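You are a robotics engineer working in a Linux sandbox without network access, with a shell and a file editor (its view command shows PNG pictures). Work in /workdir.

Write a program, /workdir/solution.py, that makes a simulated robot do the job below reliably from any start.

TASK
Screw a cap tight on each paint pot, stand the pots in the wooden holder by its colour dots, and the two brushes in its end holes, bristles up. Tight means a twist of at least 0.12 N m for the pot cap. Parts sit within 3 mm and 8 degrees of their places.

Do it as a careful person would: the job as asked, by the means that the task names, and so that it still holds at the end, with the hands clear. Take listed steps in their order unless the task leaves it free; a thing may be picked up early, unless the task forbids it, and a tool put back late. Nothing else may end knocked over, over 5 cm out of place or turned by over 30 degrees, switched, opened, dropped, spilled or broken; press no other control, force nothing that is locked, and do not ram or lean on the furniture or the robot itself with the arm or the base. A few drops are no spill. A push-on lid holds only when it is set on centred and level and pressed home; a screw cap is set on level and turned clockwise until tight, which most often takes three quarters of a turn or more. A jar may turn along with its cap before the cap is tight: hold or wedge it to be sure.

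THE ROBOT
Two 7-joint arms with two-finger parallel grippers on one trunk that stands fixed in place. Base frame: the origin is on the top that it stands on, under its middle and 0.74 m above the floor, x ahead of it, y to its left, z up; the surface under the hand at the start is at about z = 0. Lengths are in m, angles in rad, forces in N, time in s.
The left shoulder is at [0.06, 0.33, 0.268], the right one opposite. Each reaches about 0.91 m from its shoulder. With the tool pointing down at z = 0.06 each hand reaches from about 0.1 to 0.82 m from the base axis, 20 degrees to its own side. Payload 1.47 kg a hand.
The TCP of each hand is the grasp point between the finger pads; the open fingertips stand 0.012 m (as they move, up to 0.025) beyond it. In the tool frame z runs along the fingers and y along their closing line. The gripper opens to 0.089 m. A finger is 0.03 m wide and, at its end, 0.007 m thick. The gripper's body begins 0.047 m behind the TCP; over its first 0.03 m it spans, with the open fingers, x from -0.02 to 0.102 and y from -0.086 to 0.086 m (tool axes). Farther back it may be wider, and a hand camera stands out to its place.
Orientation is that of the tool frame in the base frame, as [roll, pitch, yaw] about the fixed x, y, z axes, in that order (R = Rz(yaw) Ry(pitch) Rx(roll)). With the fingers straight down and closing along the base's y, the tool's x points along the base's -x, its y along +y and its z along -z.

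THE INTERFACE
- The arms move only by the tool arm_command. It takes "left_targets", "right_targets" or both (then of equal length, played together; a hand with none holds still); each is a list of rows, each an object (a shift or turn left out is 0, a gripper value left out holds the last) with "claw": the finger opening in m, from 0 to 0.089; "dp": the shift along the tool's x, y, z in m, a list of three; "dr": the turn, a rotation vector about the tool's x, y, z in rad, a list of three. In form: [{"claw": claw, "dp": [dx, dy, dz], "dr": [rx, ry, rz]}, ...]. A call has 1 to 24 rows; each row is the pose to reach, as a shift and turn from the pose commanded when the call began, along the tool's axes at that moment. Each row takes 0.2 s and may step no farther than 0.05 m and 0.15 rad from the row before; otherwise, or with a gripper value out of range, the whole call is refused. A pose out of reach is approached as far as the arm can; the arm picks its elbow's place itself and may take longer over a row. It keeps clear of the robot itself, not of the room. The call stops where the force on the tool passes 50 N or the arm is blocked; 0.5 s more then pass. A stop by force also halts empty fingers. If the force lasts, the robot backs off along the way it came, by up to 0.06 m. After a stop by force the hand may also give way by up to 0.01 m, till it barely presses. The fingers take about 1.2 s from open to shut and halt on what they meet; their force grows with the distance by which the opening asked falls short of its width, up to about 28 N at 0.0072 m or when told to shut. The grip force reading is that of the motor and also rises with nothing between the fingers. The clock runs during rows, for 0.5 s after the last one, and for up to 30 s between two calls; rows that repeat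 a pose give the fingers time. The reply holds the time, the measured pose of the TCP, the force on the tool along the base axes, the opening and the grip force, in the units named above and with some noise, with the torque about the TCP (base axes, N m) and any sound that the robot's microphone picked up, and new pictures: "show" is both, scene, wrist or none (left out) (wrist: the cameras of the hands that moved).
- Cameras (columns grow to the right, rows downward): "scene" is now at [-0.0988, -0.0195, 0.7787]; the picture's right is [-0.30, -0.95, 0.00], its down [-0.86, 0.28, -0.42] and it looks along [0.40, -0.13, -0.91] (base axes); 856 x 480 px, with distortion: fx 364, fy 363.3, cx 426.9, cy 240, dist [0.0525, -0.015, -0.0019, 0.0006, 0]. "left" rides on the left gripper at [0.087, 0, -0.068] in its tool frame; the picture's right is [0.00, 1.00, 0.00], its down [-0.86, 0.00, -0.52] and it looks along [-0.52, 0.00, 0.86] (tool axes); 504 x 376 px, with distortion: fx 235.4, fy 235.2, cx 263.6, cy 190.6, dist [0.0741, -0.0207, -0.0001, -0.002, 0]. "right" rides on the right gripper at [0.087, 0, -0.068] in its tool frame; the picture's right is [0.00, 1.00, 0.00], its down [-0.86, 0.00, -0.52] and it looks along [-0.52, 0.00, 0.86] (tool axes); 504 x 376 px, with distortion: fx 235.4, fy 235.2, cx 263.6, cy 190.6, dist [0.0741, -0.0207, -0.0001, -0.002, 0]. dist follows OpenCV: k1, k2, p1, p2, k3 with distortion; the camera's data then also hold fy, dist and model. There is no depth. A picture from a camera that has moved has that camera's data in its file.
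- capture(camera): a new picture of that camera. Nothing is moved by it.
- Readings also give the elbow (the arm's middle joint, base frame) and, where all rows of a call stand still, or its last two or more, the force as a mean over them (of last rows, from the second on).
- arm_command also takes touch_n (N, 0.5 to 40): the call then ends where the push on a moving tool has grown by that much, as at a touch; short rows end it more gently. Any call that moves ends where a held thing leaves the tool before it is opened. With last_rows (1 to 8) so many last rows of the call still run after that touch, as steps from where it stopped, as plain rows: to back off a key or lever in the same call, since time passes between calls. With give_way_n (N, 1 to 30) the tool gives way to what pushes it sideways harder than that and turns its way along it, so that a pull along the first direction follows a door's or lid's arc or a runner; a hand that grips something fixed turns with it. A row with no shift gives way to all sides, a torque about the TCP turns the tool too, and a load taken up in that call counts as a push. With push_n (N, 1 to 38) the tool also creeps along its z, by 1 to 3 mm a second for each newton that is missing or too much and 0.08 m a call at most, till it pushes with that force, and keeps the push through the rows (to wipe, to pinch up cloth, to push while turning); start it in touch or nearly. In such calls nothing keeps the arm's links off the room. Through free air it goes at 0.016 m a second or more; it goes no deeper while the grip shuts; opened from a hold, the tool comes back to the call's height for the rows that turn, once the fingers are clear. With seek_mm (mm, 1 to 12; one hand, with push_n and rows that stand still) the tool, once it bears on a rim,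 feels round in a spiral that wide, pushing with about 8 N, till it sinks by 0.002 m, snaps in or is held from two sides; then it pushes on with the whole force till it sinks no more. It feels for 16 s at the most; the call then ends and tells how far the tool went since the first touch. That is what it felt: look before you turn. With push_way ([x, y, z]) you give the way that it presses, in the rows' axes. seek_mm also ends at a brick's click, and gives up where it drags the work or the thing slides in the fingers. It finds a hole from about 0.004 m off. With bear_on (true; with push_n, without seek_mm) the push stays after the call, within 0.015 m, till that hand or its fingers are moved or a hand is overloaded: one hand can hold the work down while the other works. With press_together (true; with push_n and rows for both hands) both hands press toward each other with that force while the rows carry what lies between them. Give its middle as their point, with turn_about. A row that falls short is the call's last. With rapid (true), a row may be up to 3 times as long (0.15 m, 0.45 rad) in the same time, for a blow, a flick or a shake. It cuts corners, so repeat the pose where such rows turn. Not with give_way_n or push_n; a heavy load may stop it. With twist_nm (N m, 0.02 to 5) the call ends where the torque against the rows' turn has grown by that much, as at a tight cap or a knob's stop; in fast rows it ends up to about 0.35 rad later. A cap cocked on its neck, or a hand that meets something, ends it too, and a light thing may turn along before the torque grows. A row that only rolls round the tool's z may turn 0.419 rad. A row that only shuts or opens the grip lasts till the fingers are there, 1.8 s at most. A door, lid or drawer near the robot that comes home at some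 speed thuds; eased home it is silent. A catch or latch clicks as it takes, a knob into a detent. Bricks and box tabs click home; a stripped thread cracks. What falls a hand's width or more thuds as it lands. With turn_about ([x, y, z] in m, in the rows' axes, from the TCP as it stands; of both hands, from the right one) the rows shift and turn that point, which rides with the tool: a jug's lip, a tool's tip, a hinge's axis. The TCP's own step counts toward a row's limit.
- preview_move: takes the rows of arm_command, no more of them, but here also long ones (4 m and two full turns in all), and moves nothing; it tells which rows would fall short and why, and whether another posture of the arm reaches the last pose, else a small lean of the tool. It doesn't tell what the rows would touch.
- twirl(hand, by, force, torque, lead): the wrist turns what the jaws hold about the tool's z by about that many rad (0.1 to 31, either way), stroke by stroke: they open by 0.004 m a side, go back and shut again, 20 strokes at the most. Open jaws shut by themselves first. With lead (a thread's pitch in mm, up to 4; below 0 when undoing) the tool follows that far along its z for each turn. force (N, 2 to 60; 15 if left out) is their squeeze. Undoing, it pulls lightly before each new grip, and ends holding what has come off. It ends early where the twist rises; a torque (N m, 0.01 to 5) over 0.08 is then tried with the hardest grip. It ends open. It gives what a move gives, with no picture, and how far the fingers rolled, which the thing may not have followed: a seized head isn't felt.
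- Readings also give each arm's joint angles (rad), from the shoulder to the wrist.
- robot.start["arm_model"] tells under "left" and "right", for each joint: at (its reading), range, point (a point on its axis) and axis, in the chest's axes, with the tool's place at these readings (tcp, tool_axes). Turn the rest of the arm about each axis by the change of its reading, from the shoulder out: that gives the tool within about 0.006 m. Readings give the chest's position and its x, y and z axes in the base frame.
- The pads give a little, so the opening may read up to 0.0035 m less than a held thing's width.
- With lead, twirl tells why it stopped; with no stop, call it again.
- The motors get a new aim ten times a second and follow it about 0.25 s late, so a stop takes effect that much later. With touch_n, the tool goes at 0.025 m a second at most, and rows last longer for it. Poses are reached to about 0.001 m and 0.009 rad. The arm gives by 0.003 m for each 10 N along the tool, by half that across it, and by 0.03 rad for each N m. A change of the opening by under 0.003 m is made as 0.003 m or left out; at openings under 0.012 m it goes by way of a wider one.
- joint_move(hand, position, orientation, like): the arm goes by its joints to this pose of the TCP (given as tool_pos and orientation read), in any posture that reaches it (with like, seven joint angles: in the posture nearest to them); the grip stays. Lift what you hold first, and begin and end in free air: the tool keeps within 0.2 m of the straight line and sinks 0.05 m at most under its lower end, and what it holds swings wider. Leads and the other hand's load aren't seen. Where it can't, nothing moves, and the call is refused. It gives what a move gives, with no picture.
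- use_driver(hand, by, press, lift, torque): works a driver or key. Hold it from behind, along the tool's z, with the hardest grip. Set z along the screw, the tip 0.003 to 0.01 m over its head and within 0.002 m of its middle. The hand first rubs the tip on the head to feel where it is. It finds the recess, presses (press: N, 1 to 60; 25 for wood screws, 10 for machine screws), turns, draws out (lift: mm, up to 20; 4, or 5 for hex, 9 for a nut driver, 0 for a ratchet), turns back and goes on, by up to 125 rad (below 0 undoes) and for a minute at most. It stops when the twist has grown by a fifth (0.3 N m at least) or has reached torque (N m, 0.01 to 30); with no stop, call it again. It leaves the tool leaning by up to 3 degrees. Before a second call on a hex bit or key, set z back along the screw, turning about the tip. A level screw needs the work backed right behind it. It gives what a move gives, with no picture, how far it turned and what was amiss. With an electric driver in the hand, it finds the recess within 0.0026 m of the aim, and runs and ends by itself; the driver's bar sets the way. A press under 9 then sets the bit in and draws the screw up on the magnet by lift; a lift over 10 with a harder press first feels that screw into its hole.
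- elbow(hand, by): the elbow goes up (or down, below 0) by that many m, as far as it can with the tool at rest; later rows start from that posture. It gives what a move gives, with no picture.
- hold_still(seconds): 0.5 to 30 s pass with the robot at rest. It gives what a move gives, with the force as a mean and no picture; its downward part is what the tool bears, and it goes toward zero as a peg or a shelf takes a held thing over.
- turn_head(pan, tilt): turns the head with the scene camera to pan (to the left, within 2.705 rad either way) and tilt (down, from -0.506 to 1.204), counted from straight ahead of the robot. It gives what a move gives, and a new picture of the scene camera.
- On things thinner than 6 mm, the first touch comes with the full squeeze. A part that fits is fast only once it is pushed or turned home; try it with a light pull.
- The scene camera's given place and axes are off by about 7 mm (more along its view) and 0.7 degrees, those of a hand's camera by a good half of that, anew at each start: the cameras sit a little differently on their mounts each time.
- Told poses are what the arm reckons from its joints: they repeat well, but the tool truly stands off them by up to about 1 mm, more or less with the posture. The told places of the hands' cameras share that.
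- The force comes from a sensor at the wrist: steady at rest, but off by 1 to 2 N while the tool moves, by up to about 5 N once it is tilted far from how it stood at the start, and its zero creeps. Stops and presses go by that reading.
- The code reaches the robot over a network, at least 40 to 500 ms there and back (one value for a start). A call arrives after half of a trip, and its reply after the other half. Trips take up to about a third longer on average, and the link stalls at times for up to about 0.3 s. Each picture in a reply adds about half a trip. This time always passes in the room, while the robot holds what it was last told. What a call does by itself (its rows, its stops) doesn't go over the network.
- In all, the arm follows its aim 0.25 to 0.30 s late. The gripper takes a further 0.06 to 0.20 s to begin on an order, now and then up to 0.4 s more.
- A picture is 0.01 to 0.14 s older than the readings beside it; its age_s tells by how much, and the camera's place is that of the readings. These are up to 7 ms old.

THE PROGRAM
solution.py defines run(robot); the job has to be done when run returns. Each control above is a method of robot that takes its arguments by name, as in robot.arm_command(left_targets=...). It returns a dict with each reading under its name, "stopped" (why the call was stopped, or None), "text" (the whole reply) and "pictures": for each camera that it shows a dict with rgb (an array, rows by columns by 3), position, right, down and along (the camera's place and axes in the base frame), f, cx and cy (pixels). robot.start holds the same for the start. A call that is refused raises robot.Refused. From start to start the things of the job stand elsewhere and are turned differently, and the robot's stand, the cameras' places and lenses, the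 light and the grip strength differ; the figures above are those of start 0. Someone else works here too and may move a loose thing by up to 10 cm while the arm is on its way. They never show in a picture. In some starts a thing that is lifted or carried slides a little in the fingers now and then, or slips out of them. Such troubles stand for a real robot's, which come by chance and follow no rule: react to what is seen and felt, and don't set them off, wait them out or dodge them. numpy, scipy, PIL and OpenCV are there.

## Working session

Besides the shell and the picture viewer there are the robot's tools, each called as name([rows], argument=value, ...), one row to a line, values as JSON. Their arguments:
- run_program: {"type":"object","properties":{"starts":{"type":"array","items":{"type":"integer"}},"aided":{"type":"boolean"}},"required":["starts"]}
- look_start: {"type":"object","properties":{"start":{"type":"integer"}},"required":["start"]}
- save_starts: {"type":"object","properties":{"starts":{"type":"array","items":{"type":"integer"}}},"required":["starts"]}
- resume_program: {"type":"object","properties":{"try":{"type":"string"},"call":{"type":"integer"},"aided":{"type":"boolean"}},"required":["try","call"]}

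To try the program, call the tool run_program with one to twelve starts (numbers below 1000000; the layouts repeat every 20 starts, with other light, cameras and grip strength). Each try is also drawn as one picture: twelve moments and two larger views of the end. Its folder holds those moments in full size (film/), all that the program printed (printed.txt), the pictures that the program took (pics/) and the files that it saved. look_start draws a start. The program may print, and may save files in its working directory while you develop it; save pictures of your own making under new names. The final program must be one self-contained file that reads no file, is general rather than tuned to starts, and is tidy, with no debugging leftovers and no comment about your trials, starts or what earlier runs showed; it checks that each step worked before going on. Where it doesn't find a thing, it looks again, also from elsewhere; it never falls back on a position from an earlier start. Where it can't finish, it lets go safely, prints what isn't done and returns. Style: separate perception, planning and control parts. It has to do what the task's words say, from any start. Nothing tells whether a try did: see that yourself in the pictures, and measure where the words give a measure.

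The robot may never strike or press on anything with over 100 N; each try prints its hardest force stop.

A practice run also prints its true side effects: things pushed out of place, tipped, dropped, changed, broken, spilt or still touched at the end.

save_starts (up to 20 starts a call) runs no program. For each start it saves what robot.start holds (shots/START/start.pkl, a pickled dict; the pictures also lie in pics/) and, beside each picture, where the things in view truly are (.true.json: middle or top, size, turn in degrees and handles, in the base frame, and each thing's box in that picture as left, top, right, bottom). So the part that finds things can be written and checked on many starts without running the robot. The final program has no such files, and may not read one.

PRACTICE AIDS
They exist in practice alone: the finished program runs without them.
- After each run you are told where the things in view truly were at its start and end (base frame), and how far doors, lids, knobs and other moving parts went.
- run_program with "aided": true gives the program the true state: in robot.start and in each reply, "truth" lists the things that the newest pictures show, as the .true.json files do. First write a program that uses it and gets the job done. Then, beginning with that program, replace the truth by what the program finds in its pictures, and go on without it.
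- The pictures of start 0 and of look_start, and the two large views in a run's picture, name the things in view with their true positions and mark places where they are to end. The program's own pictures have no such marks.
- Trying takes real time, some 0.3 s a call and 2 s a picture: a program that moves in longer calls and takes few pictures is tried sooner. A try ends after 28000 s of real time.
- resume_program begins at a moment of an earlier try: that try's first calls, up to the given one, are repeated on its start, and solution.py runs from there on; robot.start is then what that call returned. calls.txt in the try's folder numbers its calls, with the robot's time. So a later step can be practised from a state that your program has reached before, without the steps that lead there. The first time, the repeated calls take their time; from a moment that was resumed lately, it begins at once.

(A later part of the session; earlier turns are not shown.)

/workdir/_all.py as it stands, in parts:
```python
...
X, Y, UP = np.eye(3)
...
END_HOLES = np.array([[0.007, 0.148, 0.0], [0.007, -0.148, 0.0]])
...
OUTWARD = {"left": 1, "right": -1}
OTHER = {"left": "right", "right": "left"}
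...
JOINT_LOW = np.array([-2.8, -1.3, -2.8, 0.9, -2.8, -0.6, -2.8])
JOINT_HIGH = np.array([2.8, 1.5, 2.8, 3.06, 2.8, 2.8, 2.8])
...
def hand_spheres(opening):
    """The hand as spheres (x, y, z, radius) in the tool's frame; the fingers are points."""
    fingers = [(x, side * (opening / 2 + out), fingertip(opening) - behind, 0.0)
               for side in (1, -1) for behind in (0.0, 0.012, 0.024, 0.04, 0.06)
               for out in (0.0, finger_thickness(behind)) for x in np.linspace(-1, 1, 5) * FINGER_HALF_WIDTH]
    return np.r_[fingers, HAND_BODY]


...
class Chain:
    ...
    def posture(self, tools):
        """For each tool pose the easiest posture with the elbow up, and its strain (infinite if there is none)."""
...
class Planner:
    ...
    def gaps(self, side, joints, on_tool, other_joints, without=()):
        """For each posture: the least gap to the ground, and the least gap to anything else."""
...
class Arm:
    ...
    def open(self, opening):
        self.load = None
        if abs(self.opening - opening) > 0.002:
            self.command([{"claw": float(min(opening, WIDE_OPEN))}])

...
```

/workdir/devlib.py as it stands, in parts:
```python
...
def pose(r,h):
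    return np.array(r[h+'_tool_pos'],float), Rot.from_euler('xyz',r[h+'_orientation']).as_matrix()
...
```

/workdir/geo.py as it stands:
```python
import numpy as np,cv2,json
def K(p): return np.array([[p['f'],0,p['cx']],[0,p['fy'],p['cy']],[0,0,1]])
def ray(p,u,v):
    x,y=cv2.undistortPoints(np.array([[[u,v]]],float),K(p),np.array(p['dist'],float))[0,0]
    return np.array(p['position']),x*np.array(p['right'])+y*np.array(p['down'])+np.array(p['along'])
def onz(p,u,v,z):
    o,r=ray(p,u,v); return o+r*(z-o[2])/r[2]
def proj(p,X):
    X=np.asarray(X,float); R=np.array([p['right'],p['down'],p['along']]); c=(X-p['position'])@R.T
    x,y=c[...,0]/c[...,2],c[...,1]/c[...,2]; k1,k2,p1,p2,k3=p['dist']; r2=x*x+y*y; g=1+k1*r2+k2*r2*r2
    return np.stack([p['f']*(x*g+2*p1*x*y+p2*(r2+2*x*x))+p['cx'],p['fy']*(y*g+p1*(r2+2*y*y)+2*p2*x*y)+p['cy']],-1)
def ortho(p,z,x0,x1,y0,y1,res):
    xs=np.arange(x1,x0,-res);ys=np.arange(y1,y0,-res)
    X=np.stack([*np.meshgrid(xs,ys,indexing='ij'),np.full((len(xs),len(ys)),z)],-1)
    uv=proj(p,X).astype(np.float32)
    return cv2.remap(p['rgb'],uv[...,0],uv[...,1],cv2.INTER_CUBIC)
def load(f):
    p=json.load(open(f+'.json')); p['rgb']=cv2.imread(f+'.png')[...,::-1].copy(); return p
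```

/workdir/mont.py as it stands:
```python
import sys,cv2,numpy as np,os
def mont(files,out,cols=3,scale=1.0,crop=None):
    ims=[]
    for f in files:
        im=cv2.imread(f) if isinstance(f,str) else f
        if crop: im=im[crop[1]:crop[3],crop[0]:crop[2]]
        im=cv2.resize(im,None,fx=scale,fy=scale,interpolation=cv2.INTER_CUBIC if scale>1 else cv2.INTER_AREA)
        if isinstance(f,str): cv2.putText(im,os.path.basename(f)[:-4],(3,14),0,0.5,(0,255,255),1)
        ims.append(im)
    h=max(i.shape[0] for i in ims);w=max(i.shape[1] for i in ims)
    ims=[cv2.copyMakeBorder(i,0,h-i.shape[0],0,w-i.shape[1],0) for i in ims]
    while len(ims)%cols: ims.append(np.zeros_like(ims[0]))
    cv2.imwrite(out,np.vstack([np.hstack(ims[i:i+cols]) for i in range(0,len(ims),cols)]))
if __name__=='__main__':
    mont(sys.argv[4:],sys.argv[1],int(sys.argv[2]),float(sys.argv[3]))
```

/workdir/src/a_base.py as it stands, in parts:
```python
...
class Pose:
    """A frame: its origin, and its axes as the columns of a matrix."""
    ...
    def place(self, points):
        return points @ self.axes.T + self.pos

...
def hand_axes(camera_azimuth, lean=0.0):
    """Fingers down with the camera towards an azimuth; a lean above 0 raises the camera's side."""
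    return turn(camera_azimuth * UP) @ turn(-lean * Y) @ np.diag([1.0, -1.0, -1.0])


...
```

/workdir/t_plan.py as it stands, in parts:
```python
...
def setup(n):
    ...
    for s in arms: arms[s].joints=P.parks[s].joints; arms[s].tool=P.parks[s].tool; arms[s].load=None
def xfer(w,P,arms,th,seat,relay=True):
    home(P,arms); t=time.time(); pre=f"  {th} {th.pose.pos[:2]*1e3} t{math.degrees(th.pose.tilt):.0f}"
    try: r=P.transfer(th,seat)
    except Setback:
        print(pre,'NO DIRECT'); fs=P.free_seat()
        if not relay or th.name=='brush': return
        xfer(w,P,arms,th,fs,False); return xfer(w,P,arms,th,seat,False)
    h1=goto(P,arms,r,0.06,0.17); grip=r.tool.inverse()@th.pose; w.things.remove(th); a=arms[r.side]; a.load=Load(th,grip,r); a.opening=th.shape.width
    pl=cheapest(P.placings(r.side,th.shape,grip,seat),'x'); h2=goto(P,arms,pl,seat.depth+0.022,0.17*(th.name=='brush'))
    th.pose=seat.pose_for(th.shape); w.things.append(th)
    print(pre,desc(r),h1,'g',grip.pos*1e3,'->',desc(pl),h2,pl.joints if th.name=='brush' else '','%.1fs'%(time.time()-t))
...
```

```bash
cd /workdir && python3 - <<'EOF'
s=open('t_plan.py').read()
s=s.replace("def xfer(w,P,arms,th,seat):","def xfer(w,P,arms,th,seat,relay=True):").replace("if seat.depth==0: return\n        xfer(w,P,arms,th,fs); return xfer(w,P,arms,th,seat)","if not relay or th.name=='brush': return\n        xfer(w,P,arms,th,fs,False); return xfer(w,P,arms,th,seat,False)")
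open('t_plan.py','w').write(s)
EOF
cat > t_br.py <<'EOF'
from t_plan import *
import per
per.JOINT_LOW[:]=[-3.05,-2,-3.05,0.5,-3.05,-1.65,-3.2]; per.JOINT_HIGH[:]=[3.05,2,3.05,3.16,3.05,3.1,3.2]
for n in (0,8):
  w,P,arms=setup(n)
  for hi,hh in enumerate(END_HOLES):
    for side in OUTWARD:
        if n==8 and (side=='left')!=(hi==0): continue
        print(n,'hole',hi,side)
        for az in range(-180,180,20):
            ax=hand_axes(math.radians(az),math.radians(65)); p=w.holder.pose.place(hh)+0.045*UP-0.0175*ax[:,2]
            q,s=P.chains[side].posture([Pose(p,ax)])
            if np.isfinite(s[0]):
                g=P.gaps(side,q,hand_spheres(0.024),P.parks[OTHER[side]].joints)
                if g[1][0]>-0.01: print('    ',az,q[0],'%.3f %.3f'%(g[0][0],g[1][0]))
EOF
python3 t_br.py 2>&1 | head -70
```

```text
0 hole 0 left
     -140 [ 0.35  0.46  0.    2.14  0.92  1.44 -2.68] 0.052 0.028
     -120 [ 0.32  0.3   0.    2.42  1.2   1.26 -2.7 ] 0.052 0.028
     -100 [ 0.35  0.14  0.    2.66  1.58  1.1  -2.77] 0.052 0.028
     -80 [ 0.49 -0.01  0.    2.86  2.1   0.97 -2.86] 0.052 0.028
     -60 [ 0.74 -0.1   0.    2.96  2.78  0.86 -3.03] 0.052 0.028
     -40 [ 1.03 -0.1   0.    2.95 -2.75  0.87  3.02] 0.052 0.028
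     -20 [ 1.28 -0.    0.    2.85 -2.07  0.97  2.86] 0.052 0.028
     20 [ 1.44  0.31  0.    2.41 -1.19  1.26  2.7 ] 0.052 -0.003
     40 [ 1.4   0.47  0.    2.13 -0.91  1.44  2.68] 0.052 0.008
     60 [ 1.32  0.63  0.    1.84 -0.69  1.64  2.69] 0.052 0.028
     80 [ 1.21  0.78  0.    1.56 -0.5   1.84  2.76] 0.052 0.028
     100 [ 1.09  0.92  0.    1.32 -0.31  2.01  2.87] 0.052 0.028
     120 [ 0.95  1.    0.    1.16 -0.1   2.12  3.05] 0.052 0.027
     140 [ 0.8   1.    0.    1.16  0.11  2.11 -3.04] 0.052 0.013
0 hole 0 right
     -140 [ 0.85  1.2   0.    0.8   0.18  2.27 -2.96] 0.052 0.028
     -120 [ 0.99  1.24  0.    0.71 -0.07  2.32  3.07] 0.052 0.028
     -100 [ 1.12  1.11  0.    0.96 -0.3   2.17  2.85] 0.052 0.028
     -80 [ 1.25  0.93  0.    1.29 -0.49  1.95  2.72] 0.052 0.028
     -60 [ 1.35  0.75  0.    1.63 -0.67  1.72  2.65] 0.052 0.019
     -40 [ 1.42  0.58  0.    1.95 -0.88  1.5   2.63] 0.052 0.002
     20 [ 1.32  0.1   0.    2.71 -2.    0.97  2.81] 0.052 0.005
     40 [ 1.12  0.01  0.    2.82 -2.63  0.86  2.98] 0.052 0.028
     60 [ 0.82  0.66  0.    2.87 -0.21 -1.51 -0.08] 0.050 0.028
     80 [ 0.65  0.06  0.    2.77  2.26  0.92 -2.87] 0.052 0.028
     100 [ 0.5   0.18  0.    2.6   1.71  1.05 -2.75] 0.052 0.028
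     120 [ 0.43  0.34  0.    2.36  1.3   1.22 -2.67] 0.052 0.027
     140 [ 0.45  0.5   0.    2.08  0.99  1.41 -2.63] 0.052 0.013
0 hole 1 left
     -140 [ 0.83  0.9   0.    1.41  1.21  1.31 -2.27] 0.052 0.013
     -120 [ 0.89  0.7   0.    1.77  1.56  1.01 -2.38] 0.052 0.027
     -100 [ 1.    0.57  0.    1.97  2.04  0.76 -2.55] 0.052 0.028
     -80 [ 1.12  0.52  0.    2.03  2.66  0.58 -2.85] 0.052 0.028
     -60 [ 1.27  0.77  0.    2.17  0.25 -0.94 -0.06] 0.050 0.028
     -40 [ 1.31  0.55  0.    2.   -2.2   0.7   2.62] 0.052 0.028
     -20 [ 1.43  0.65  0.    1.85 -1.68  0.93  2.42] 0.052 0.003
0 hole 1 right
     -140 [ 0.45  0.53  0.    2.01 -0.22  1.73  3.  ] 0.052 0.013
     -120 [ 0.62  0.46  0.    2.13 -0.39  1.64  2.92] 0.052 0.027
     -100 [ 0.78  0.36  0.    2.3  -0.55  1.54  2.87] 0.052 0.028
     -80 [ 0.92  0.24  0.    2.5  -0.74  1.42  2.85] 0.052 0.028
     -60 [ 1.05  0.09  0.    2.73 -0.95  1.31  2.85] 0.052 0.028
     -40 [ 1.14 -0.09  0.    2.96 -1.2   1.22  2.86] 0.052 0.028
     60 [-0.71 -0.15  0.    3.02  1.27  1.2  -2.86] 0.052 0.028
     80 [-0.64  0.05  0.    2.79  1.01  1.29 -2.85] 0.052 0.028
     100 [-0.52  0.2   0.    2.56  0.79  1.39 -2.85] 0.052 0.028
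     120 [-0.38  0.33  0.    2.35  0.6   1.51 -2.86] 0.052 0.028
     140 [-0.22  0.43  0.    2.17  0.43  1.62 -2.91] 0.052 0.026
8 hole 0 left
     -140 [ 0.01  0.41  0.    2.23  0.63  1.54 -2.82] 0.052 0.024
     -120 [-0.11  0.27  0.    2.45  0.84  1.4  -2.8 ] 0.052 0.028
     -100 [-0.2   0.12  0.    2.69  1.08  1.28 -2.82] 0.052 0.028
     -80 [-0.22 -0.07  0.    2.93  1.4   1.17 -2.84] 0.052 0.028
     -60 [-0.54  0.69  0.    3.06 -1.32 -1.21 -0.66] 0.052 0.028
     0 [ 1.25 -0.26  0.    3.13 -1.76  1.06  2.85] 0.052 0.028
     20 [ 1.33 -0.03  0.    2.89 -1.34  1.18  2.84] 0.052 0.025
     40 [ 1.29  0.14  0.    2.65 -1.04  1.3   2.81] 0.052 0.028
     60 [ 1.2   0.3   0.    2.41 -0.8   1.42  2.8 ] 0.052 0.028
     80 [ 1.07  0.43  0.    2.19 -0.6   1.56  2.82] 0.052 0.028
     100 [ 0.93  0.54  0.    1.99 -0.42  1.69  2.88] 0.052 0.028
     120 [ 0.78  0.62  0.    1.84 -0.25  1.79  2.97] 0.052 0.028
     140 [ 0.62  0.66  0.    1.76 -0.07  1.85  3.09] 0.052 0.013
8 hole 1 right
     -140 [ 0.69  0.75  0.    1.61 -0.01  1.92  3.14] 0.052 0.013
     -120 [ 0.84  0.72  0.    1.66 -0.19  1.88  3.  ] 0.052 0.024
     -100 [ 0.99  0.64  0.    1.81 -0.37  1.78  2.88] 0.052 0.028
     -80 [ 1.13  0.53  0.    2.01 -0.55  1.64  2.81] 0.052 0.028
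     -60 [ 1.25  0.4   0.    2.24 -0.75  1.49  2.77] 0.052 0.028
     -40 [ 1.34  0.25  0.    2.49 -0.98  1.34  2.77] 0.052 0.028
```

```bash
cd /workdir && wc -l src/*.py && cat src/a_base.py src/b_view.py
```

```text
  190 src/a_base.py
  230 src/b_view.py
  119 src/c_shape.py
  142 src/d_holder.py
  186 src/e_world.py
  110 src/f_chain.py
  214 src/g_plan.py
  145 src/h_arm.py
  327 src/i_work.py
   85 src/j_job.py
 1748 total
"""Paint set: cap the six pots, stand them in the holder by colour, stand the brushes in its end holes.

Parts of this file:
  geometry    small helpers and the sizes of the kit and of the hand
  perception  pictures -> places of the mat, holder, pots, caps and brushes
  planning    arm kinematics, clearances, choice of hand, grasp and path
  control     motion of one arm; the skills; the job
Lengths are in m, angles in rad, all in the robot's base frame unless said otherwise.
"""
import copy
import itertools
import math
from collections import Counter
from dataclasses import dataclass, field
from enum import IntEnum
from functools import partial

import cv2
import numpy as np
from scipy.optimize import linear_sum_assignment
from scipy.spatial.transform import Rotation

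# ======================================================================================
# Geometry
# ======================================================================================

X, Y, UP = np.eye(3)

MAT_TOP = 0.009
MAT_SIZE = np.array([0.53, 0.56])
LEAFLET_WIDTH, LEAFLET_TOP, LEAFLET_LEAN = 0.42, 0.274, math.radians(29)
HOLDER_SIZE = np.array([0.068, 0.330, 0.024])
HOLDER_TOP = MAT_TOP + HOLDER_SIZE[2]
HOLE_DEPTH = 0.018
# Middles of the holder's marks, from the middle of its top; its x points from the dots to the sockets.
SOCKETS = np.array([[0.007, 0.042 * (2.5 - i), 0.0] for i in range(6)])
DOTS = SOCKETS - [0.0295, 0.0, 0.0]
END_HOLES = np.array([[0.007, 0.148, 0.0], [0.007, -0.148, 0.0]])
NECK_DEPTH = 0.007          # how far a cap goes over the neck before its thread bears
THREAD_LEAD = 0.003 / math.tau
FINGER_HALF_WIDTH = 0.015
WIDE_OPEN = 0.088


class Setback(Exception):
    """A step did not go as planned; the job looks at everything again and goes on from there."""


def unit(v):
    v = np.asarray(v, float)
    return v / (np.linalg.norm(v, axis=-1, keepdims=True) + 1e-12)


def norm(v):
    return float(np.linalg.norm(v))


def wrap(angle):
    return (angle + math.pi) % math.tau - math.pi


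def turn(vector):
    """Rotation matrix of a rotation vector."""
    return cv2.Rodrigues(np.asarray(vector, float))[0]


def turn_of(matrix):
    """Rotation vector of a rotation matrix."""
    return Rotation.from_matrix(matrix).as_rotvec()


def heading(azimuth):
    return np.array([math.cos(azimuth), math.sin(azimuth), 0.0])


def azimuth_of(v):
    return math.atan2(v[1], v[0])


def at_height(point, z):
    return np.array([point[0], point[1], z], float)


def apart(a, b):
    """Distance seen from above."""
    return math.hypot(a[0] - b[0], a[1] - b[1])


def angle_between(a, b):
    return math.acos(float(np.clip(unit(a) @ unit(b), -1.0, 1.0)))


def swing(a, b):
    """Rotation vector of the shortest turn that takes direction a to direction b."""
    normal = np.cross(a, b)
    if norm(normal) < 1e-9:
        normal = np.cross(a, X if abs(a[0]) < 0.9 else Y)
    return unit(normal) * angle_between(a, b)


def ramp(value, zero, one):
    return np.clip((value - zero) / (one - zero), 0.0, 1.0)


@dataclass(frozen=True, eq=False)
class Pose:
    """A frame: its origin, and its axes as the columns of a matrix."""
    pos: np.ndarray
    axes: np.ndarray

    @staticmethod
    def along(pos, z):
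        """The frame with that z axis whose y axis lies level."""
        tilt = angle_between(UP, z)
        return Pose(np.asarray(pos, float), turn(azimuth_of(z) * UP) @ turn(tilt * Y) if tilt > 0.02 else np.eye(3))

    @property
    def z(self):
        return self.axes[:, 2]

    @property
    def tilt(self):
        return angle_between(UP, self.z)

    def place(self, points):
        return points @ self.axes.T + self.pos

    def local(self, points):
        return (points - self.pos) @ self.axes

    def __matmul__(self, inner):
        return Pose(self.place(inner.pos), self.axes @ inner.axes)

    def inverse(self):
        return Pose(-self.pos @ self.axes, self.axes.T)

    def shifted(self, by):
        return Pose(self.pos + by, self.axes)

    def turned(self, vector, about=None):
        about, matrix = self.pos if about is None else about, turn(vector)
        return Pose(about + matrix @ (self.pos - about), matrix @ self.axes)


def stacked(poses):
    return np.array([pose.pos for pose in poses]), np.array([pose.axes for pose in poses])


@dataclass(frozen=True, eq=False)
class Solid:
    """A box, or a cylinder about its z axis, given by its half sizes."""
    pose: Pose
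    half: tuple
    cylinder: bool = False

    def distance(self, points):
        p = np.abs(self.pose.local(points))
        out = p - self.half
        if self.cylinder:
            out = np.stack([np.hypot(p[..., 0], p[..., 1]) - self.half[0], out[..., 2]], -1)
        return np.linalg.norm(np.maximum(out, 0), axis=-1) + np.minimum(out.max(-1), 0)

    def hides(self, eye, points):
        start = self.pose.local(eye)
        way = self.pose.local(points) - start + 1e-12
        near, far = (-np.sign(way) * self.half - start) / way, (np.sign(way) * self.half - start) / way
        enter, leave = np.maximum(near.max(-1), 0.0), np.minimum(far.min(-1), 1.0)
        if not self.cylinder:
            return enter < leave
        closest = np.clip(-(way[..., :2] @ start[:2]) / np.sum(way[..., :2] ** 2, -1), enter, leave)
        return (enter < leave) & (np.linalg.norm(start[:2] + closest[..., None] * way[..., :2], axis=-1) < self.half[0])


def level_pose(x, y, z, yaw=0.0):
    return Pose(np.array([x, y, z], float), turn(yaw * UP))


def hand_axes(camera_azimuth, lean=0.0):
    """Fingers down with the camera towards an azimuth; a lean above 0 raises the camera's side."""
    return turn(camera_azimuth * UP) @ turn(-lean * Y) @ np.diag([1.0, -1.0, -1.0])


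def fingertip(opening):
    """How far the fingertips stand beyond the TCP: they swing on links of 55 mm."""
    return math.sqrt(0.055 ** 2 - (opening / 2 - 0.0089) ** 2) - 0.030


def finger_thickness(behind_tip):
    return np.interp(behind_tip, [0.0, 0.012, 0.035, 0.058, 0.085], [0.007, 0.009, 0.014, 0.034, 0.042])


# ======================================================================================
# Perception
# ======================================================================================

MAT_RGB = np.array([55.0, 90.0, 97.0])       # the cutting mat serves as the white reference
WOOD_RGB = np.array([190.0, 160.0, 115.0])
PAINTS = {"yellow": (230, 190, 40), "orange": (220, 100, 50), "red": (160, 40, 45),
          "pink": (220, 60, 110), "blue": (50, 70, 160), "brown": (90, 55, 45)}
COLOURS = {   # hue and its tolerance in degrees, range of saturation, range of value
    "yellow": (46.5, 3.5, (0.55, 1.0), (55, 999)),
    "orange": (18.5, 4.0, (0.64, 1.0), (70, 999)),
    "red": (0.0, 5.0, (0.55, 1.0), (35, 999)),
    "pink": (341.0, 6.0, (0.50, 1.0), (50, 999)),
    "blue": (222.0, 9.0, (0.50, 1.0), (30, 999)),
    "brown": (15.0, 6.0, (0.22, 0.56), (22, 105)),
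    "cap": (35.0, 3.5, (0.55, 1.0), (45, 999)),
    "wood": (32.0, 7.0, (0.30, 0.50), (80, 999)),
    "green": (132.0, 16.0, (0.30, 1.0), (30, 999)),
    "bristle": (45.0, 12.0, (0.18, 0.40), (85, 999)),
    "mat": (190.0, 12.0, (0.28, 0.70), (25, 999)),
    "white": (0.0, 180.0, (0.0, 0.20), (85, 999)),
    "black": (0.0, 180.0, (0.0, 1.0), (0, 50)),
}


class View:
    """One picture, colour-balanced, with the pose and lens of its camera.

    For a hand's camera, `tool` is the hand's pose and `opening` that of its fingers.
    """

    def __init__(self, picture, mount=np.zeros(6), tool=None, opening=0.0):
        self.focal = np.array([picture["f"], picture.get("fy", picture["f"])])
        self.centre = np.array([picture["cx"], picture["cy"]])
        self.dist = np.array(picture.get("dist", np.zeros(5)), float)
        self.told_pos = np.array(picture["position"], float)
        self.told_axes = np.array([picture[k] for k in ("right", "down", "along")], float)
        self.tool, self.opening = tool, opening
        self.screens = []
        self.rgb = self._balanced(np.ascontiguousarray(picture["rgb"], np.uint8))
        self._hsv = cv2.split(cv2.cvtColor(self.rgb, cv2.COLOR_RGB2HSV))
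        self._likeness = {}
        self._mount(mount)

    @staticmethod
    def _balanced(rgb):
        hue, sat, val = cv2.split(cv2.cvtColor(rgb[::2, ::2], cv2.COLOR_RGB2HSV))
        mat = (hue > 76) & (hue < 104) & (sat > 55) & (val > 35)
        gain = MAT_RGB / np.median(rgb[::2, ::2][mat], axis=0) if mat.sum() > 500 else np.ones(3)
        return cv2.GaussianBlur((rgb * gain).astype(np.float32), (0, 0), 0.6)

    def _mount(self, mount):
        self.pos = self.told_pos + mount[:3] @ self.told_axes
        self.axes = turn(mount[3:]) @ self.told_axes

    def remounted(self, mount):
        """The same picture with the camera shifted and turned (6 numbers, in its own axes)."""
        other = copy.copy(self)
        other._mount(mount)
        return other

    def among(self, solids):
        """The same picture, knowing that these solids may stand in the way."""
        other = copy.copy(self)
        other.screens = list(solids)
        return other

    def likeness(self, colour):
        """An image of how much each pixel looks like a colour, from 0 to 1."""
        if colour not in self._likeness:
            centre, tolerance, (sat_low, sat_high), (val_low, val_high) = COLOURS[colour]
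            hue, sat, val = self._hsv
            off = np.abs((hue - centre + 180) % 360 - 180)
            self._likeness[colour] = (
                ramp(off, tolerance + 5, tolerance)
                * ramp(sat, sat_low - 0.18, sat_low) * ramp(sat, sat_high + 0.15, sat_high)
                * ramp(val, 0.6 * val_low - 1, val_low) * ramp(val, 1.5 * val_high, val_high)).astype(np.float32)
        return self._likeness[colour]

    def project(self, points):
        """Pixels of points; those far outside the field of view land far outside the picture."""
        c = (np.asarray(points) - self.pos) @ self.axes.T
        depth = np.maximum(c[..., 2], 1e-4)
        x, y = np.clip(c[..., 0] / depth, -3, 3), np.clip(c[..., 1] / depth, -3, 3)
        k1, k2, p1, p2, k3 = self.dist
        r2 = np.minimum(x * x + y * y, 3.0)
        gain = 1 + r2 * (k1 + r2 * (k2 + r2 * k3))
        lens = np.stack([x * gain + 2 * p1 * x * y + p2 * (r2 + 2 * x * x),
                         y * gain + p1 * (r2 + 2 * y * y) + 2 * p2 * x * y], -1)
        return lens * self.focal + self.centre

    def shows(self, points, margin=2):
        """Which points are in the picture and not hidden."""
        height, width = self.rgb.shape[:2]
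        pixels = self.project(points)
        shown = np.all((pixels >= margin) & (pixels <= np.array([width, height]) - 1 - margin), axis=-1)
        for screen in self.screens:
            shown &= ~screen.hides(self.pos, points)
        return shown if self.tool is None else shown & ~self._behind_fingers(points)

    def _behind_fingers(self, points):
        eye = self.tool.local(self.pos)
        sight = self.tool.local(points) - eye
        hidden = np.zeros(points.shape[:-1], bool)
        for x in np.linspace(-FINGER_HALF_WIDTH, FINGER_HALF_WIDTH, 7):
            share = (x - eye[0]) / np.minimum(sight[..., 0], -1e-6)
            in_finger = np.abs(eye[1] + share * sight[..., 1]) - self.opening / 2
            behind_tip = fingertip(self.opening) - (eye[2] + share * sight[..., 2])
            hidden |= ((share < 1) & (behind_tip > -0.002) & (in_finger > -0.0002)
                       & (in_finger < finger_thickness(behind_tip) + 0.003))
        return hidden

    def slide(self, point, heights):
        """The points at these heights that are seen in the same direction as a point."""
        return self.pos + np.multiply.outer((heights - self.pos[2]) / (point[2] - self.pos[2]), point - self.pos)

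    def sample(self, pixels, image=None):
        """Values of the picture (or of an image of its size) at an array of pixels; 0 outside."""
        image = self.rgb if image is None else image
        flat = np.asarray(pixels, np.float32).reshape(-1, 2)
        grid = np.resize(flat, (len(flat) // 1024 + 1, 1024, 2))
        values = cv2.remap(image, grid, None, cv2.INTER_LINEAR).reshape(-1, *image.shape[2:])
        return values[:len(flat)].reshape(*np.shape(pixels)[:-1], *image.shape[2:])

    def like(self, colour, points):
        return self.sample(self.project(points), self.likeness(colour))


@dataclass
class Outline:
    """Points on the edges of a body, with the edges' directions there."""
    points: np.ndarray
    along: np.ndarray
    inward: np.ndarray       # across the edge, the way in which the colour step is counted
    step: np.ndarray         # direction of that step in RGB; zero where any change of colour will do

    @staticmethod
    def join(parts):
        return Outline(*(np.concatenate([getattr(part, name) for part in parts])
                         for name in ("points", "along", "inward", "step")))

    def only(self, keep):
        return Outline(self.points[keep], self.along[keep], self.inward[keep], self.step[keep])

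    def placed(self, pose):
        return Outline(pose.place(self.points), self.along @ pose.axes.T, self.inward @ pose.axes.T, self.step)


def spokes(count):
    """Level unit vectors, evenly spread."""
    angles = (np.arange(count) + 0.5) * math.tau / count
    return np.stack([np.cos(angles), np.sin(angles), np.zeros(count)], 1)


def circle(centre, radius, count, step=(0, 0, 0)):
    out = spokes(count)
    return Outline(centre + radius * out, np.cross(UP, out), -out, np.tile(unit(step), (count, 1)))


def segment(a, b, count, inward=(0, 0, 0), step=(0, 0, 0)):
    share = (np.arange(count)[:, None] + 0.5) / count
    return Outline(a + share * (b - a), *(np.tile(unit(v), (count, 1)) for v in (b - a, inward, step)))


def find_edges(view, outline, reach):
    """Looks up to `reach` pixels to either side of each outline point for its colour step.

    Returns the pixels found, the edges' normals and the strengths of the steps.
    """
    pixels = view.project(outline.points)
    along = unit(view.project(outline.points + 2e-4 * outline.along) - pixels)
    normal = along[:, ::-1] * [-1, 1]
    inward = view.project(outline.points + 2e-4 * outline.inward) - pixels
    normal *= np.where(np.sum(normal * inward, -1) < 0, -1, 1)[:, None]
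    offsets = np.arange(-reach - 1.5, reach + 1.51, 0.5)
    line = pixels[:, None] + offsets[:, None] * normal[:, None]
    colours = sum(view.sample(line + shift * along[:, None]) for shift in (-1, 0, 1)) / 3
    change = (colours[:, 4:] - colours[:, :-4]) / 2
    slope = np.where(outline.step.any(1)[:, None],
                     np.einsum("nkc,nc->nk", change, outline.step), np.linalg.norm(change, axis=-1))
    offsets = offsets[2:-2]
    peak = (slope[:, 1:-1] >= slope[:, :-2]) & (slope[:, 1:-1] >= slope[:, 2:])
    merit = slope[:, 1:-1] * peak * np.exp(-0.35 * (offsets[1:-1] / reach) ** 2)
    rows, best = np.arange(len(pixels)), merit.argmax(1) + 1
    before, top, after = (slope[rows, best + k] for k in (-1, 0, 1))
    shift = offsets[best] + 0.25 * np.clip((before - after) / np.minimum(before - 2 * top + after, -1e-6), -1, 1)
    return pixels + shift[:, None] * normal, normal, np.maximum(merit[rows, best - 1], 0)


@dataclass
class Fit:
    values: np.ndarray
    support: float           # share of the visible outline that lies on a matching edge
    count: int               # number of outline points in sight


def fit_outline(outline_for, staging, start, spread, reaches=(6, 4, 2.5, 1.5), faint=2.0):
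    """Moves a body until its outline lies on the edges in the pictures.

    outline_for(eye) is the body's outline in its own frame; staging(values) is a list of
    (view, pose of the body); spread is how far each value is thought to be off.
    """
    start, spread = np.array(start, float), np.array(spread, float)
    values = start.copy()
    for reach in reaches:
        outlines, edges = [], []
        for view, pose in staging(values):
            outline = outline_for(pose.local(view.pos))
            outlines.append(outline.only(view.shows(pose.place(outline.points), reach + 3)))
            edges.append(find_edges(view, outlines[-1].placed(pose), reach))
        found, normal, strength = (np.concatenate(part) for part in zip(*edges))
        if len(found) < 8:
            return Fit(values, 0.0, len(found))

        def across_edges(trial):
            pixels = [view.project(pose.place(o.points)) for (view, pose), o in zip(staging(trial), outlines)]
            return np.sum((np.concatenate(pixels) - found) * normal, -1)

        miss = -across_edges(values)
        slopes = np.stack([(across_edges(values + 1e-3 * nudge) + miss) / 1e-3 for nudge in np.diag(spread)], 1)
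        trust = ramp(strength, faint, 4 * faint)
        off, change = (values - start) / spread, np.zeros(len(values))
        for scale in (1.0, 0.5, 0.3, 0.2, 0.2):
            weight = trust / (1 + ((miss - slopes @ change) / max(scale * reach, 0.6)) ** 2) ** 2 / 0.7 ** 2
            weighted = slopes.T * weight
            change = np.linalg.solve(weighted @ slopes + np.eye(len(values)), weighted @ miss - off)
        values = values + change * spread
    return Fit(values, float(np.mean((trust > 0) & (np.abs(miss - slopes @ change) < 0.9))), len(found))
```

```bash
cd /workdir && cat src/c_shape.py src/d_holder.py
```

```text
class Shape:
    """A turned part, about the z axis through its middle.

    The profile lists its rings from the foot to the top as (radius, height, colour of the band
    that leads up to the ring); a band without a colour is not used to recognise the part.
    `marked` are the heights of those rings that show as a line on its face; the fingers take it
    between the heights `held`.
    """

    def __init__(self, profile, marked, held):
        rings = np.array([(0.0, 0.0)] + [ring[:2] for ring in profile])
        self.radius, self.length = rings.max(0)
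        self.marked = np.isin(rings[:, 1], marked)
        self.rings = rings - [0.0, self.length / 2]
        self.normals = unit(np.diff(rings, axis=0))[:, ::-1] * [1, -1]
        self.colours = [colour for _, _, colour in profile]
        self.skin = self._skin()
        self.held = np.array(held) - self.length / 2
        self.width = 2 * self.radius

    def _skin(self):
        """For each colour: points spread over its bands, and their normals scaled by the area they stand for."""
        skin = {}
        for low, high, normal, colour in zip(self.rings, self.rings[1:], self.normals, self.colours):
            slant = norm(high - low)
            rows = math.ceil(slant / 0.009)
            for radius, height in low + (np.arange(rows)[:, None] + 0.5) / rows * (high - low) if colour else ():
                out = spokes(max(5, round(radius / 0.0013)))
                area = math.tau * radius * slant / rows / len(out)
                skin.setdefault(colour, []).append(
                    np.c_[radius * out + height * UP, area * (normal[0] * out + normal[1] * UP)])
        return {colour: np.hsplit(np.concatenate(parts), 2) for colour, parts in skin.items()}

    def reach_down(self, axis):
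        """How far its lowest point lies under its middle."""
        level = math.sqrt(max(0.0, 1 - axis[2] ** 2))
        return float(np.max(self.rings[:, 0] * level - self.rings[:, 1] * axis[2]))

    def outline(self, eye):
        """Its contour and the lines on its face as seen from a point."""
        parts = []
        for index, (radius, height) in enumerate(self.rings[1:-1], 1):
            ring = circle(height * UP, radius, max(16, round(radius / 0.0004)))
            sight = eye - ring.points
            outward = -np.sum(sight * ring.inward, -1)
            below, above = (n[0] * outward + n[1] * sight[:, 2] > 0 for n in self.normals[index - 1:index + 1])
            (r0, h0), (r1, h1) = self.normals[index - 1:index + 1]
            contour = (below != above) & (r0 * h1 - h0 * r1 > 0)
            parts.append(ring.only(contour | (self.marked[index] & above & (outward > 0))))
        for low, high, normal in zip(self.rings, self.rings[1:], self.normals):
            count = min(round(norm(high - low) / 0.002), 20)
            cos = (low[0] - normal[1] * (eye[2] - low[1]) / max(normal[0], 1e-9)) / max(norm(eye[:2]), 1e-9)
            for side in (1, -1) if count > 1 and abs(cos) < 0.95 else ():
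                out = heading(azimuth_of(eye) + side * math.acos(cos))
                parts.append(segment(low[0] * out + low[1] * UP, high[0] * out + high[1] * UP, count))
        outline = Outline.join(parts)
        steps = np.arange(0.001, min(self.length, 0.05), 0.002)[:, None, None]
        way = outline.points + steps * unit(eye - outline.points)
        hull = np.interp(way[..., 2], self.rings[1:-1, 1], self.rings[1:-1, 0], left=0.0, right=0.0)
        return outline.only(~np.any(np.hypot(way[..., 0], way[..., 1]) < hull - 0.0003, axis=0))

    def match(self, view, centres, axes):
        """For each of many poses: how well the picture's colours agree, and the share of the part in sight."""
        agreed, seen, facing = np.zeros((3, len(centres)))
        for colour, (points, normals) in self.skin.items():
            points = centres[:, None] + points @ axes.transpose(0, 2, 1)
            area = np.sum((normals @ axes.transpose(0, 2, 1)) * unit(view.pos - centres)[:, None], -1).clip(0)
            shown = area * view.shows(points)
            agreed += np.sum(shown * view.like(colour, points), 1)
            seen += shown.sum(1)
            facing += area.sum(1)
        return agreed / np.maximum(seen, 0.5 * facing + 1e-12), seen / (facing + 1e-12)

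    def agreement(self, views, poses):
        """The mean match of each pose over the better half of the pictures that would show it."""
        match, seen = np.array([self.match(view, *stacked(poses)) for view in views]).transpose(1, 2, 0)
        count = np.maximum((np.sum(seen > 0.4, 1) + 1) // 2, 1)
        return np.cumsum(-np.sort(-match, 1), 1)[np.arange(len(poses)), count - 1] / count

    def fit(self, views, guess, shift, tilt, axes=np.eye(3)):
        """The pose near a guess at which the outline fits, and its Fit.

        The guess is thought to be off by `shift` along and by `tilt` about the given axes.
        """
        def pose_at(values):
            return guess.turned(axes @ values[3:]).shifted(axes @ values[:3])

        def staging(values):
            pose = pose_at(values)
            return [(view, pose) for view in views]

        spread = np.r_[np.broadcast_to(shift, 3), np.broadcast_to(tilt, 3)] + 1e-6
        fit = fit_outline(self.outline, staging, np.zeros(6), spread)
        return pose_at(fit.values), fit


class Stage(IntEnum):
    OPEN = 0
    CAPPED = 1       # the cap rests on the neck
    SCREWED = 2      # the cap is run down its thread


def pot_shape(paint, stage):
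    body = [(0.0141, 0.0, paint), (0.0159, 0.0017, paint), (0.0159, 0.0188, paint), (0.0159, 0.0266, "black"),
            (0.0159, 0.029, paint), (0.0138, 0.0322, paint)]
    if stage == Stage.OPEN:
        top = [(0.0138, 0.0438, "white"), (0.0122, 0.04385, None), (0.008, 0.04388, None), (0.0, 0.0439, paint)]
        return Shape(body + top, marked=(0.0188, 0.0266, 0.0322, 0.04385), held=(0.015, 0.029))
    rim = 0.0372 if stage == Stage.CAPPED else 0.0333
    top = [(0.0138, rim, None), (0.017, rim, None), (0.017, rim + 0.0129, "cap"), (0.0, rim + 0.013, "cap")]
    return Shape(body + top, marked=(0.0188, 0.0266, rim + 0.0129), held=(rim, rim + 0.013))


POTS = {(paint, stage): pot_shape(paint, stage) for paint in PAINTS for stage in Stage}
CAP = Shape([(0.017, 0.0, "cap"), (0.017, 0.0129, "cap"), (0.0, 0.013, "cap")], marked=(0.0129,), held=(0.0, 0.013))
BRUSH = Shape([(0.0046, 0.0, "green"), (0.0061, 0.0024, "green"), (0.0061, 0.0988, "green"), (0.0054, 0.0989, None),
               (0.0054, 0.1173, None), (0.0059, 0.127, "bristle"), (0.0041, 0.137, "bristle"),
               (0.0017, 0.1403, "bristle"), (0.0, 0.1404, None)], marked=(0.0988, 0.1173), held=(0.045, 0.081))


def level_grid(x_range, y_range, z, cell):
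    return np.stack(np.broadcast_arrays(np.arange(*x_range, cell)[:, None], np.arange(*y_range, cell), z), -1)


def seen_colour(views, colour, points):
    """How much each point looks like a colour, as a mean over the pictures that show it."""
    shown = np.array([view.shows(points) for view in views])
    return np.sum(shown * [view.like(colour, points) for view in views], 0) / np.maximum(shown.sum(0), 1)


def find_rectangle(image, grid, size, yaws, border):
    """The pose of the rectangle that has the most of an image just inside its edge and the least just outside."""
    cell = grid[1, 0, 0] - grid[0, 0, 0]
    reach = cell * math.ceil((norm(size) / 2 + border) / cell)
    offsets = level_grid((-reach, reach + cell / 2), (-reach, reach + cell / 2), 0.0, cell)
    found = []
    for yaw in yaws:
        outside = np.max(np.abs(offsets @ turn(yaw * UP))[..., :2] - size / 2, -1)
        kernel = np.select([outside > border, outside > 0, outside > -border], [0.0, -1.0, 1.0], 0.2)
        score = cv2.filter2D(image.astype(np.float32), -1, kernel, borderType=cv2.BORDER_CONSTANT)
        found.append((score.max(), level_pose(*grid.reshape(-1, 3)[score.argmax()], yaw)))
    return max(found, key=lambda item: item[0])[1]


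class Fixture:
    """Something that lies level at a known height."""
    pose: Pose

    def outline(self, eye):
        raise NotImplementedError

    def moved(self, values):
        return self.pose.turned(values[2] * UP).shifted(at_height(values, 0.0))

    def refit(self, views, shift, reaches=(6, 4, 2.5, 1.5)):
        """Corrects the pose, which may be off by `shift`; returns the support in the pictures."""
        fit = fit_outline(self.outline, lambda values: [(view, self.moved(values)) for view in views],
                          np.zeros(3), (shift, shift, 6 * shift), reaches)
        self.pose = self.moved(fit.values)
        return fit.support


@dataclass(eq=False)
class Mat(Fixture):
    """The cutting mat; its frame lies in the middle of its top. The leaflet stands on its far part."""
    pose: Pose
    leaflet_foot: float = 0.0

    @classmethod
    def find(cls, views):
        grid = level_grid((0.0, 1.0), (-0.7, 0.7), MAT_TOP, 0.005)
        mat = cls(find_rectangle(seen_colour(views, "mat", grid), grid, MAT_SIZE, np.radians(range(-30, 31, 2)), 0.02))
        if mat.refit(views, 0.006) < 0.3:
            return None
        strips = level_grid((-MAT_SIZE[0] / 2, MAT_SIZE[0] / 2), (-0.17, 0.17), 0.0, 0.002)
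        bare = seen_colour(views, "mat", mat.pose.place(strips)).mean(1) > 0.35
        mat.leaflet_foot = float(np.max(strips[bare, 0, 0], initial=0.0))
        return mat

    def outline(self, eye):
        parts, half = [], at_height(MAT_SIZE / 2, 0.0)
        for out, across in ((-X, Y), (Y, X), (-Y, X)):
            middle = out * half - MAT_TOP * UP * (eye @ out > np.abs(out) @ half)
            parts.append(segment(middle - across * half, middle + across * half, 60, -out, (-1.0, -0.6, -0.55)))
        return Outline.join(parts)

    @property
    def solid(self):
        return Solid(self.pose.shifted(-MAT_TOP * UP), (*MAT_SIZE / 2, MAT_TOP))

    @property
    def leaflet(self):
        face = self.pose @ Pose(self.leaflet_foot * X, turn(LEAFLET_LEAN * Y))
        half = np.array([0.1, LEAFLET_WIDTH / 2, (LEAFLET_TOP - MAT_TOP) / math.cos(LEAFLET_LEAN) / 2])
        return Solid(Pose(face.place(half * [1, 0, 1]), face.axes), tuple(half))


@dataclass(eq=False)
class Holder(Fixture):
    """The wooden holder; its frame lies in the middle of its top."""
    pose: Pose
    paints: list = field(default_factory=list)      # the colour of each socket's dot

    @classmethod
    def find(cls, views, mat, paints=None):
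        """Looks for the holder on the mat, and reads the order of its dots unless that is known."""
        views = [view.among([mat.leaflet]) for view in views]
        grid = level_grid((0.0, 0.8), (-0.6, 0.6), HOLDER_TOP, 0.003)
        image = (seen_colour(views, "wood", grid) - 0.5 * seen_colour(views, "mat", grid)) * (mat.solid.distance(grid) < 0.1)
        pose = find_rectangle(image, grid, HOLDER_SIZE[:2], np.radians(range(-90, 90, 2)), 0.012)
        trials = []
        for holder in (cls(pose), cls(pose.turned(math.pi * UP))):
            support = holder.refit(views, 0.004)
            dots = holder.pose.place(DOTS[:, None] + 0.003 * spokes(8))
            likeness = np.array([seen_colour(views, paint, dots).mean(1) for paint in PAINTS]).T
            order = [list(PAINTS).index(paint) for paint in paints] if paints else linear_sum_assignment(-likeness)[1]
            holder.paints = [list(PAINTS)[index] for index in order]
            trials.append((support * likeness[range(len(DOTS)), order].mean(), holder))
        merit, holder = max(trials, key=lambda trial: trial[0])
        return holder if merit > 0.05 else None

    def outline(self, eye):
        darker, to_wood = (-1, -1, -1), (1.0, 0.6, 0.2)
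        parts = [circle(c, 0.0168, 36, darker) for c in SOCKETS] + [circle(c, 0.0065, 16, darker) for c in END_HOLES]
        parts += [circle(c, 0.008, 20, np.array(PAINTS[paint]) - WOOD_RGB) for c, paint in zip(DOTS, self.paints)]
        depth, width = HOLDER_SIZE[:2] / 2
        for side in (1, -1):
            parts.append(segment(side * depth * X + width * Y, side * depth * X - width * Y, 60, -side * X, to_wood))
            parts.append(segment(side * width * Y + depth * X, side * width * Y - depth * X, 14, -side * Y, to_wood))
        return Outline.join(parts)

    @property
    def solid(self):
        return Solid(self.pose.shifted(-HOLDER_SIZE[2] / 2 * UP), tuple(HOLDER_SIZE / 2))


def hand_camera_mount(views, holder):
    """How a hand's camera sits on its mount, from pictures of the holder from several sides.

    Corrects the holder's pose too; None if the pictures do not agree.
    """
    def staging(values):
        return [(view.remounted(values[:6]), holder.moved(values[6:])) for view in views]

    spread = [0.003] * 3 + [0.006] * 3 + [0.006, 0.006, 0.015]
    fit = fit_outline(holder.outline, staging, np.zeros(9), spread, (14, 10, 7, 5, 3, 2, 1.5))
    if fit.support < 0.55:
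        return None
    holder.pose = holder.moved(fit.values[6:])
    return fit.values[:6]


def scene_camera_mount(view, fixtures, shift):
    """How the scene camera sits on its mount, from things whose places are known and that it sees about `shift` off."""
    def outline(eye):
        return Outline.join([item.outline(item.pose.local(eye)).placed(item.pose) for item in fixtures])

    start = np.r_[view.told_axes @ -shift, np.zeros(3)]
    return fit_outline(outline, lambda values: [(view.remounted(values), level_pose(0, 0, 0))],
                       start, [0.01] * 3 + [0.015] * 3).values
```

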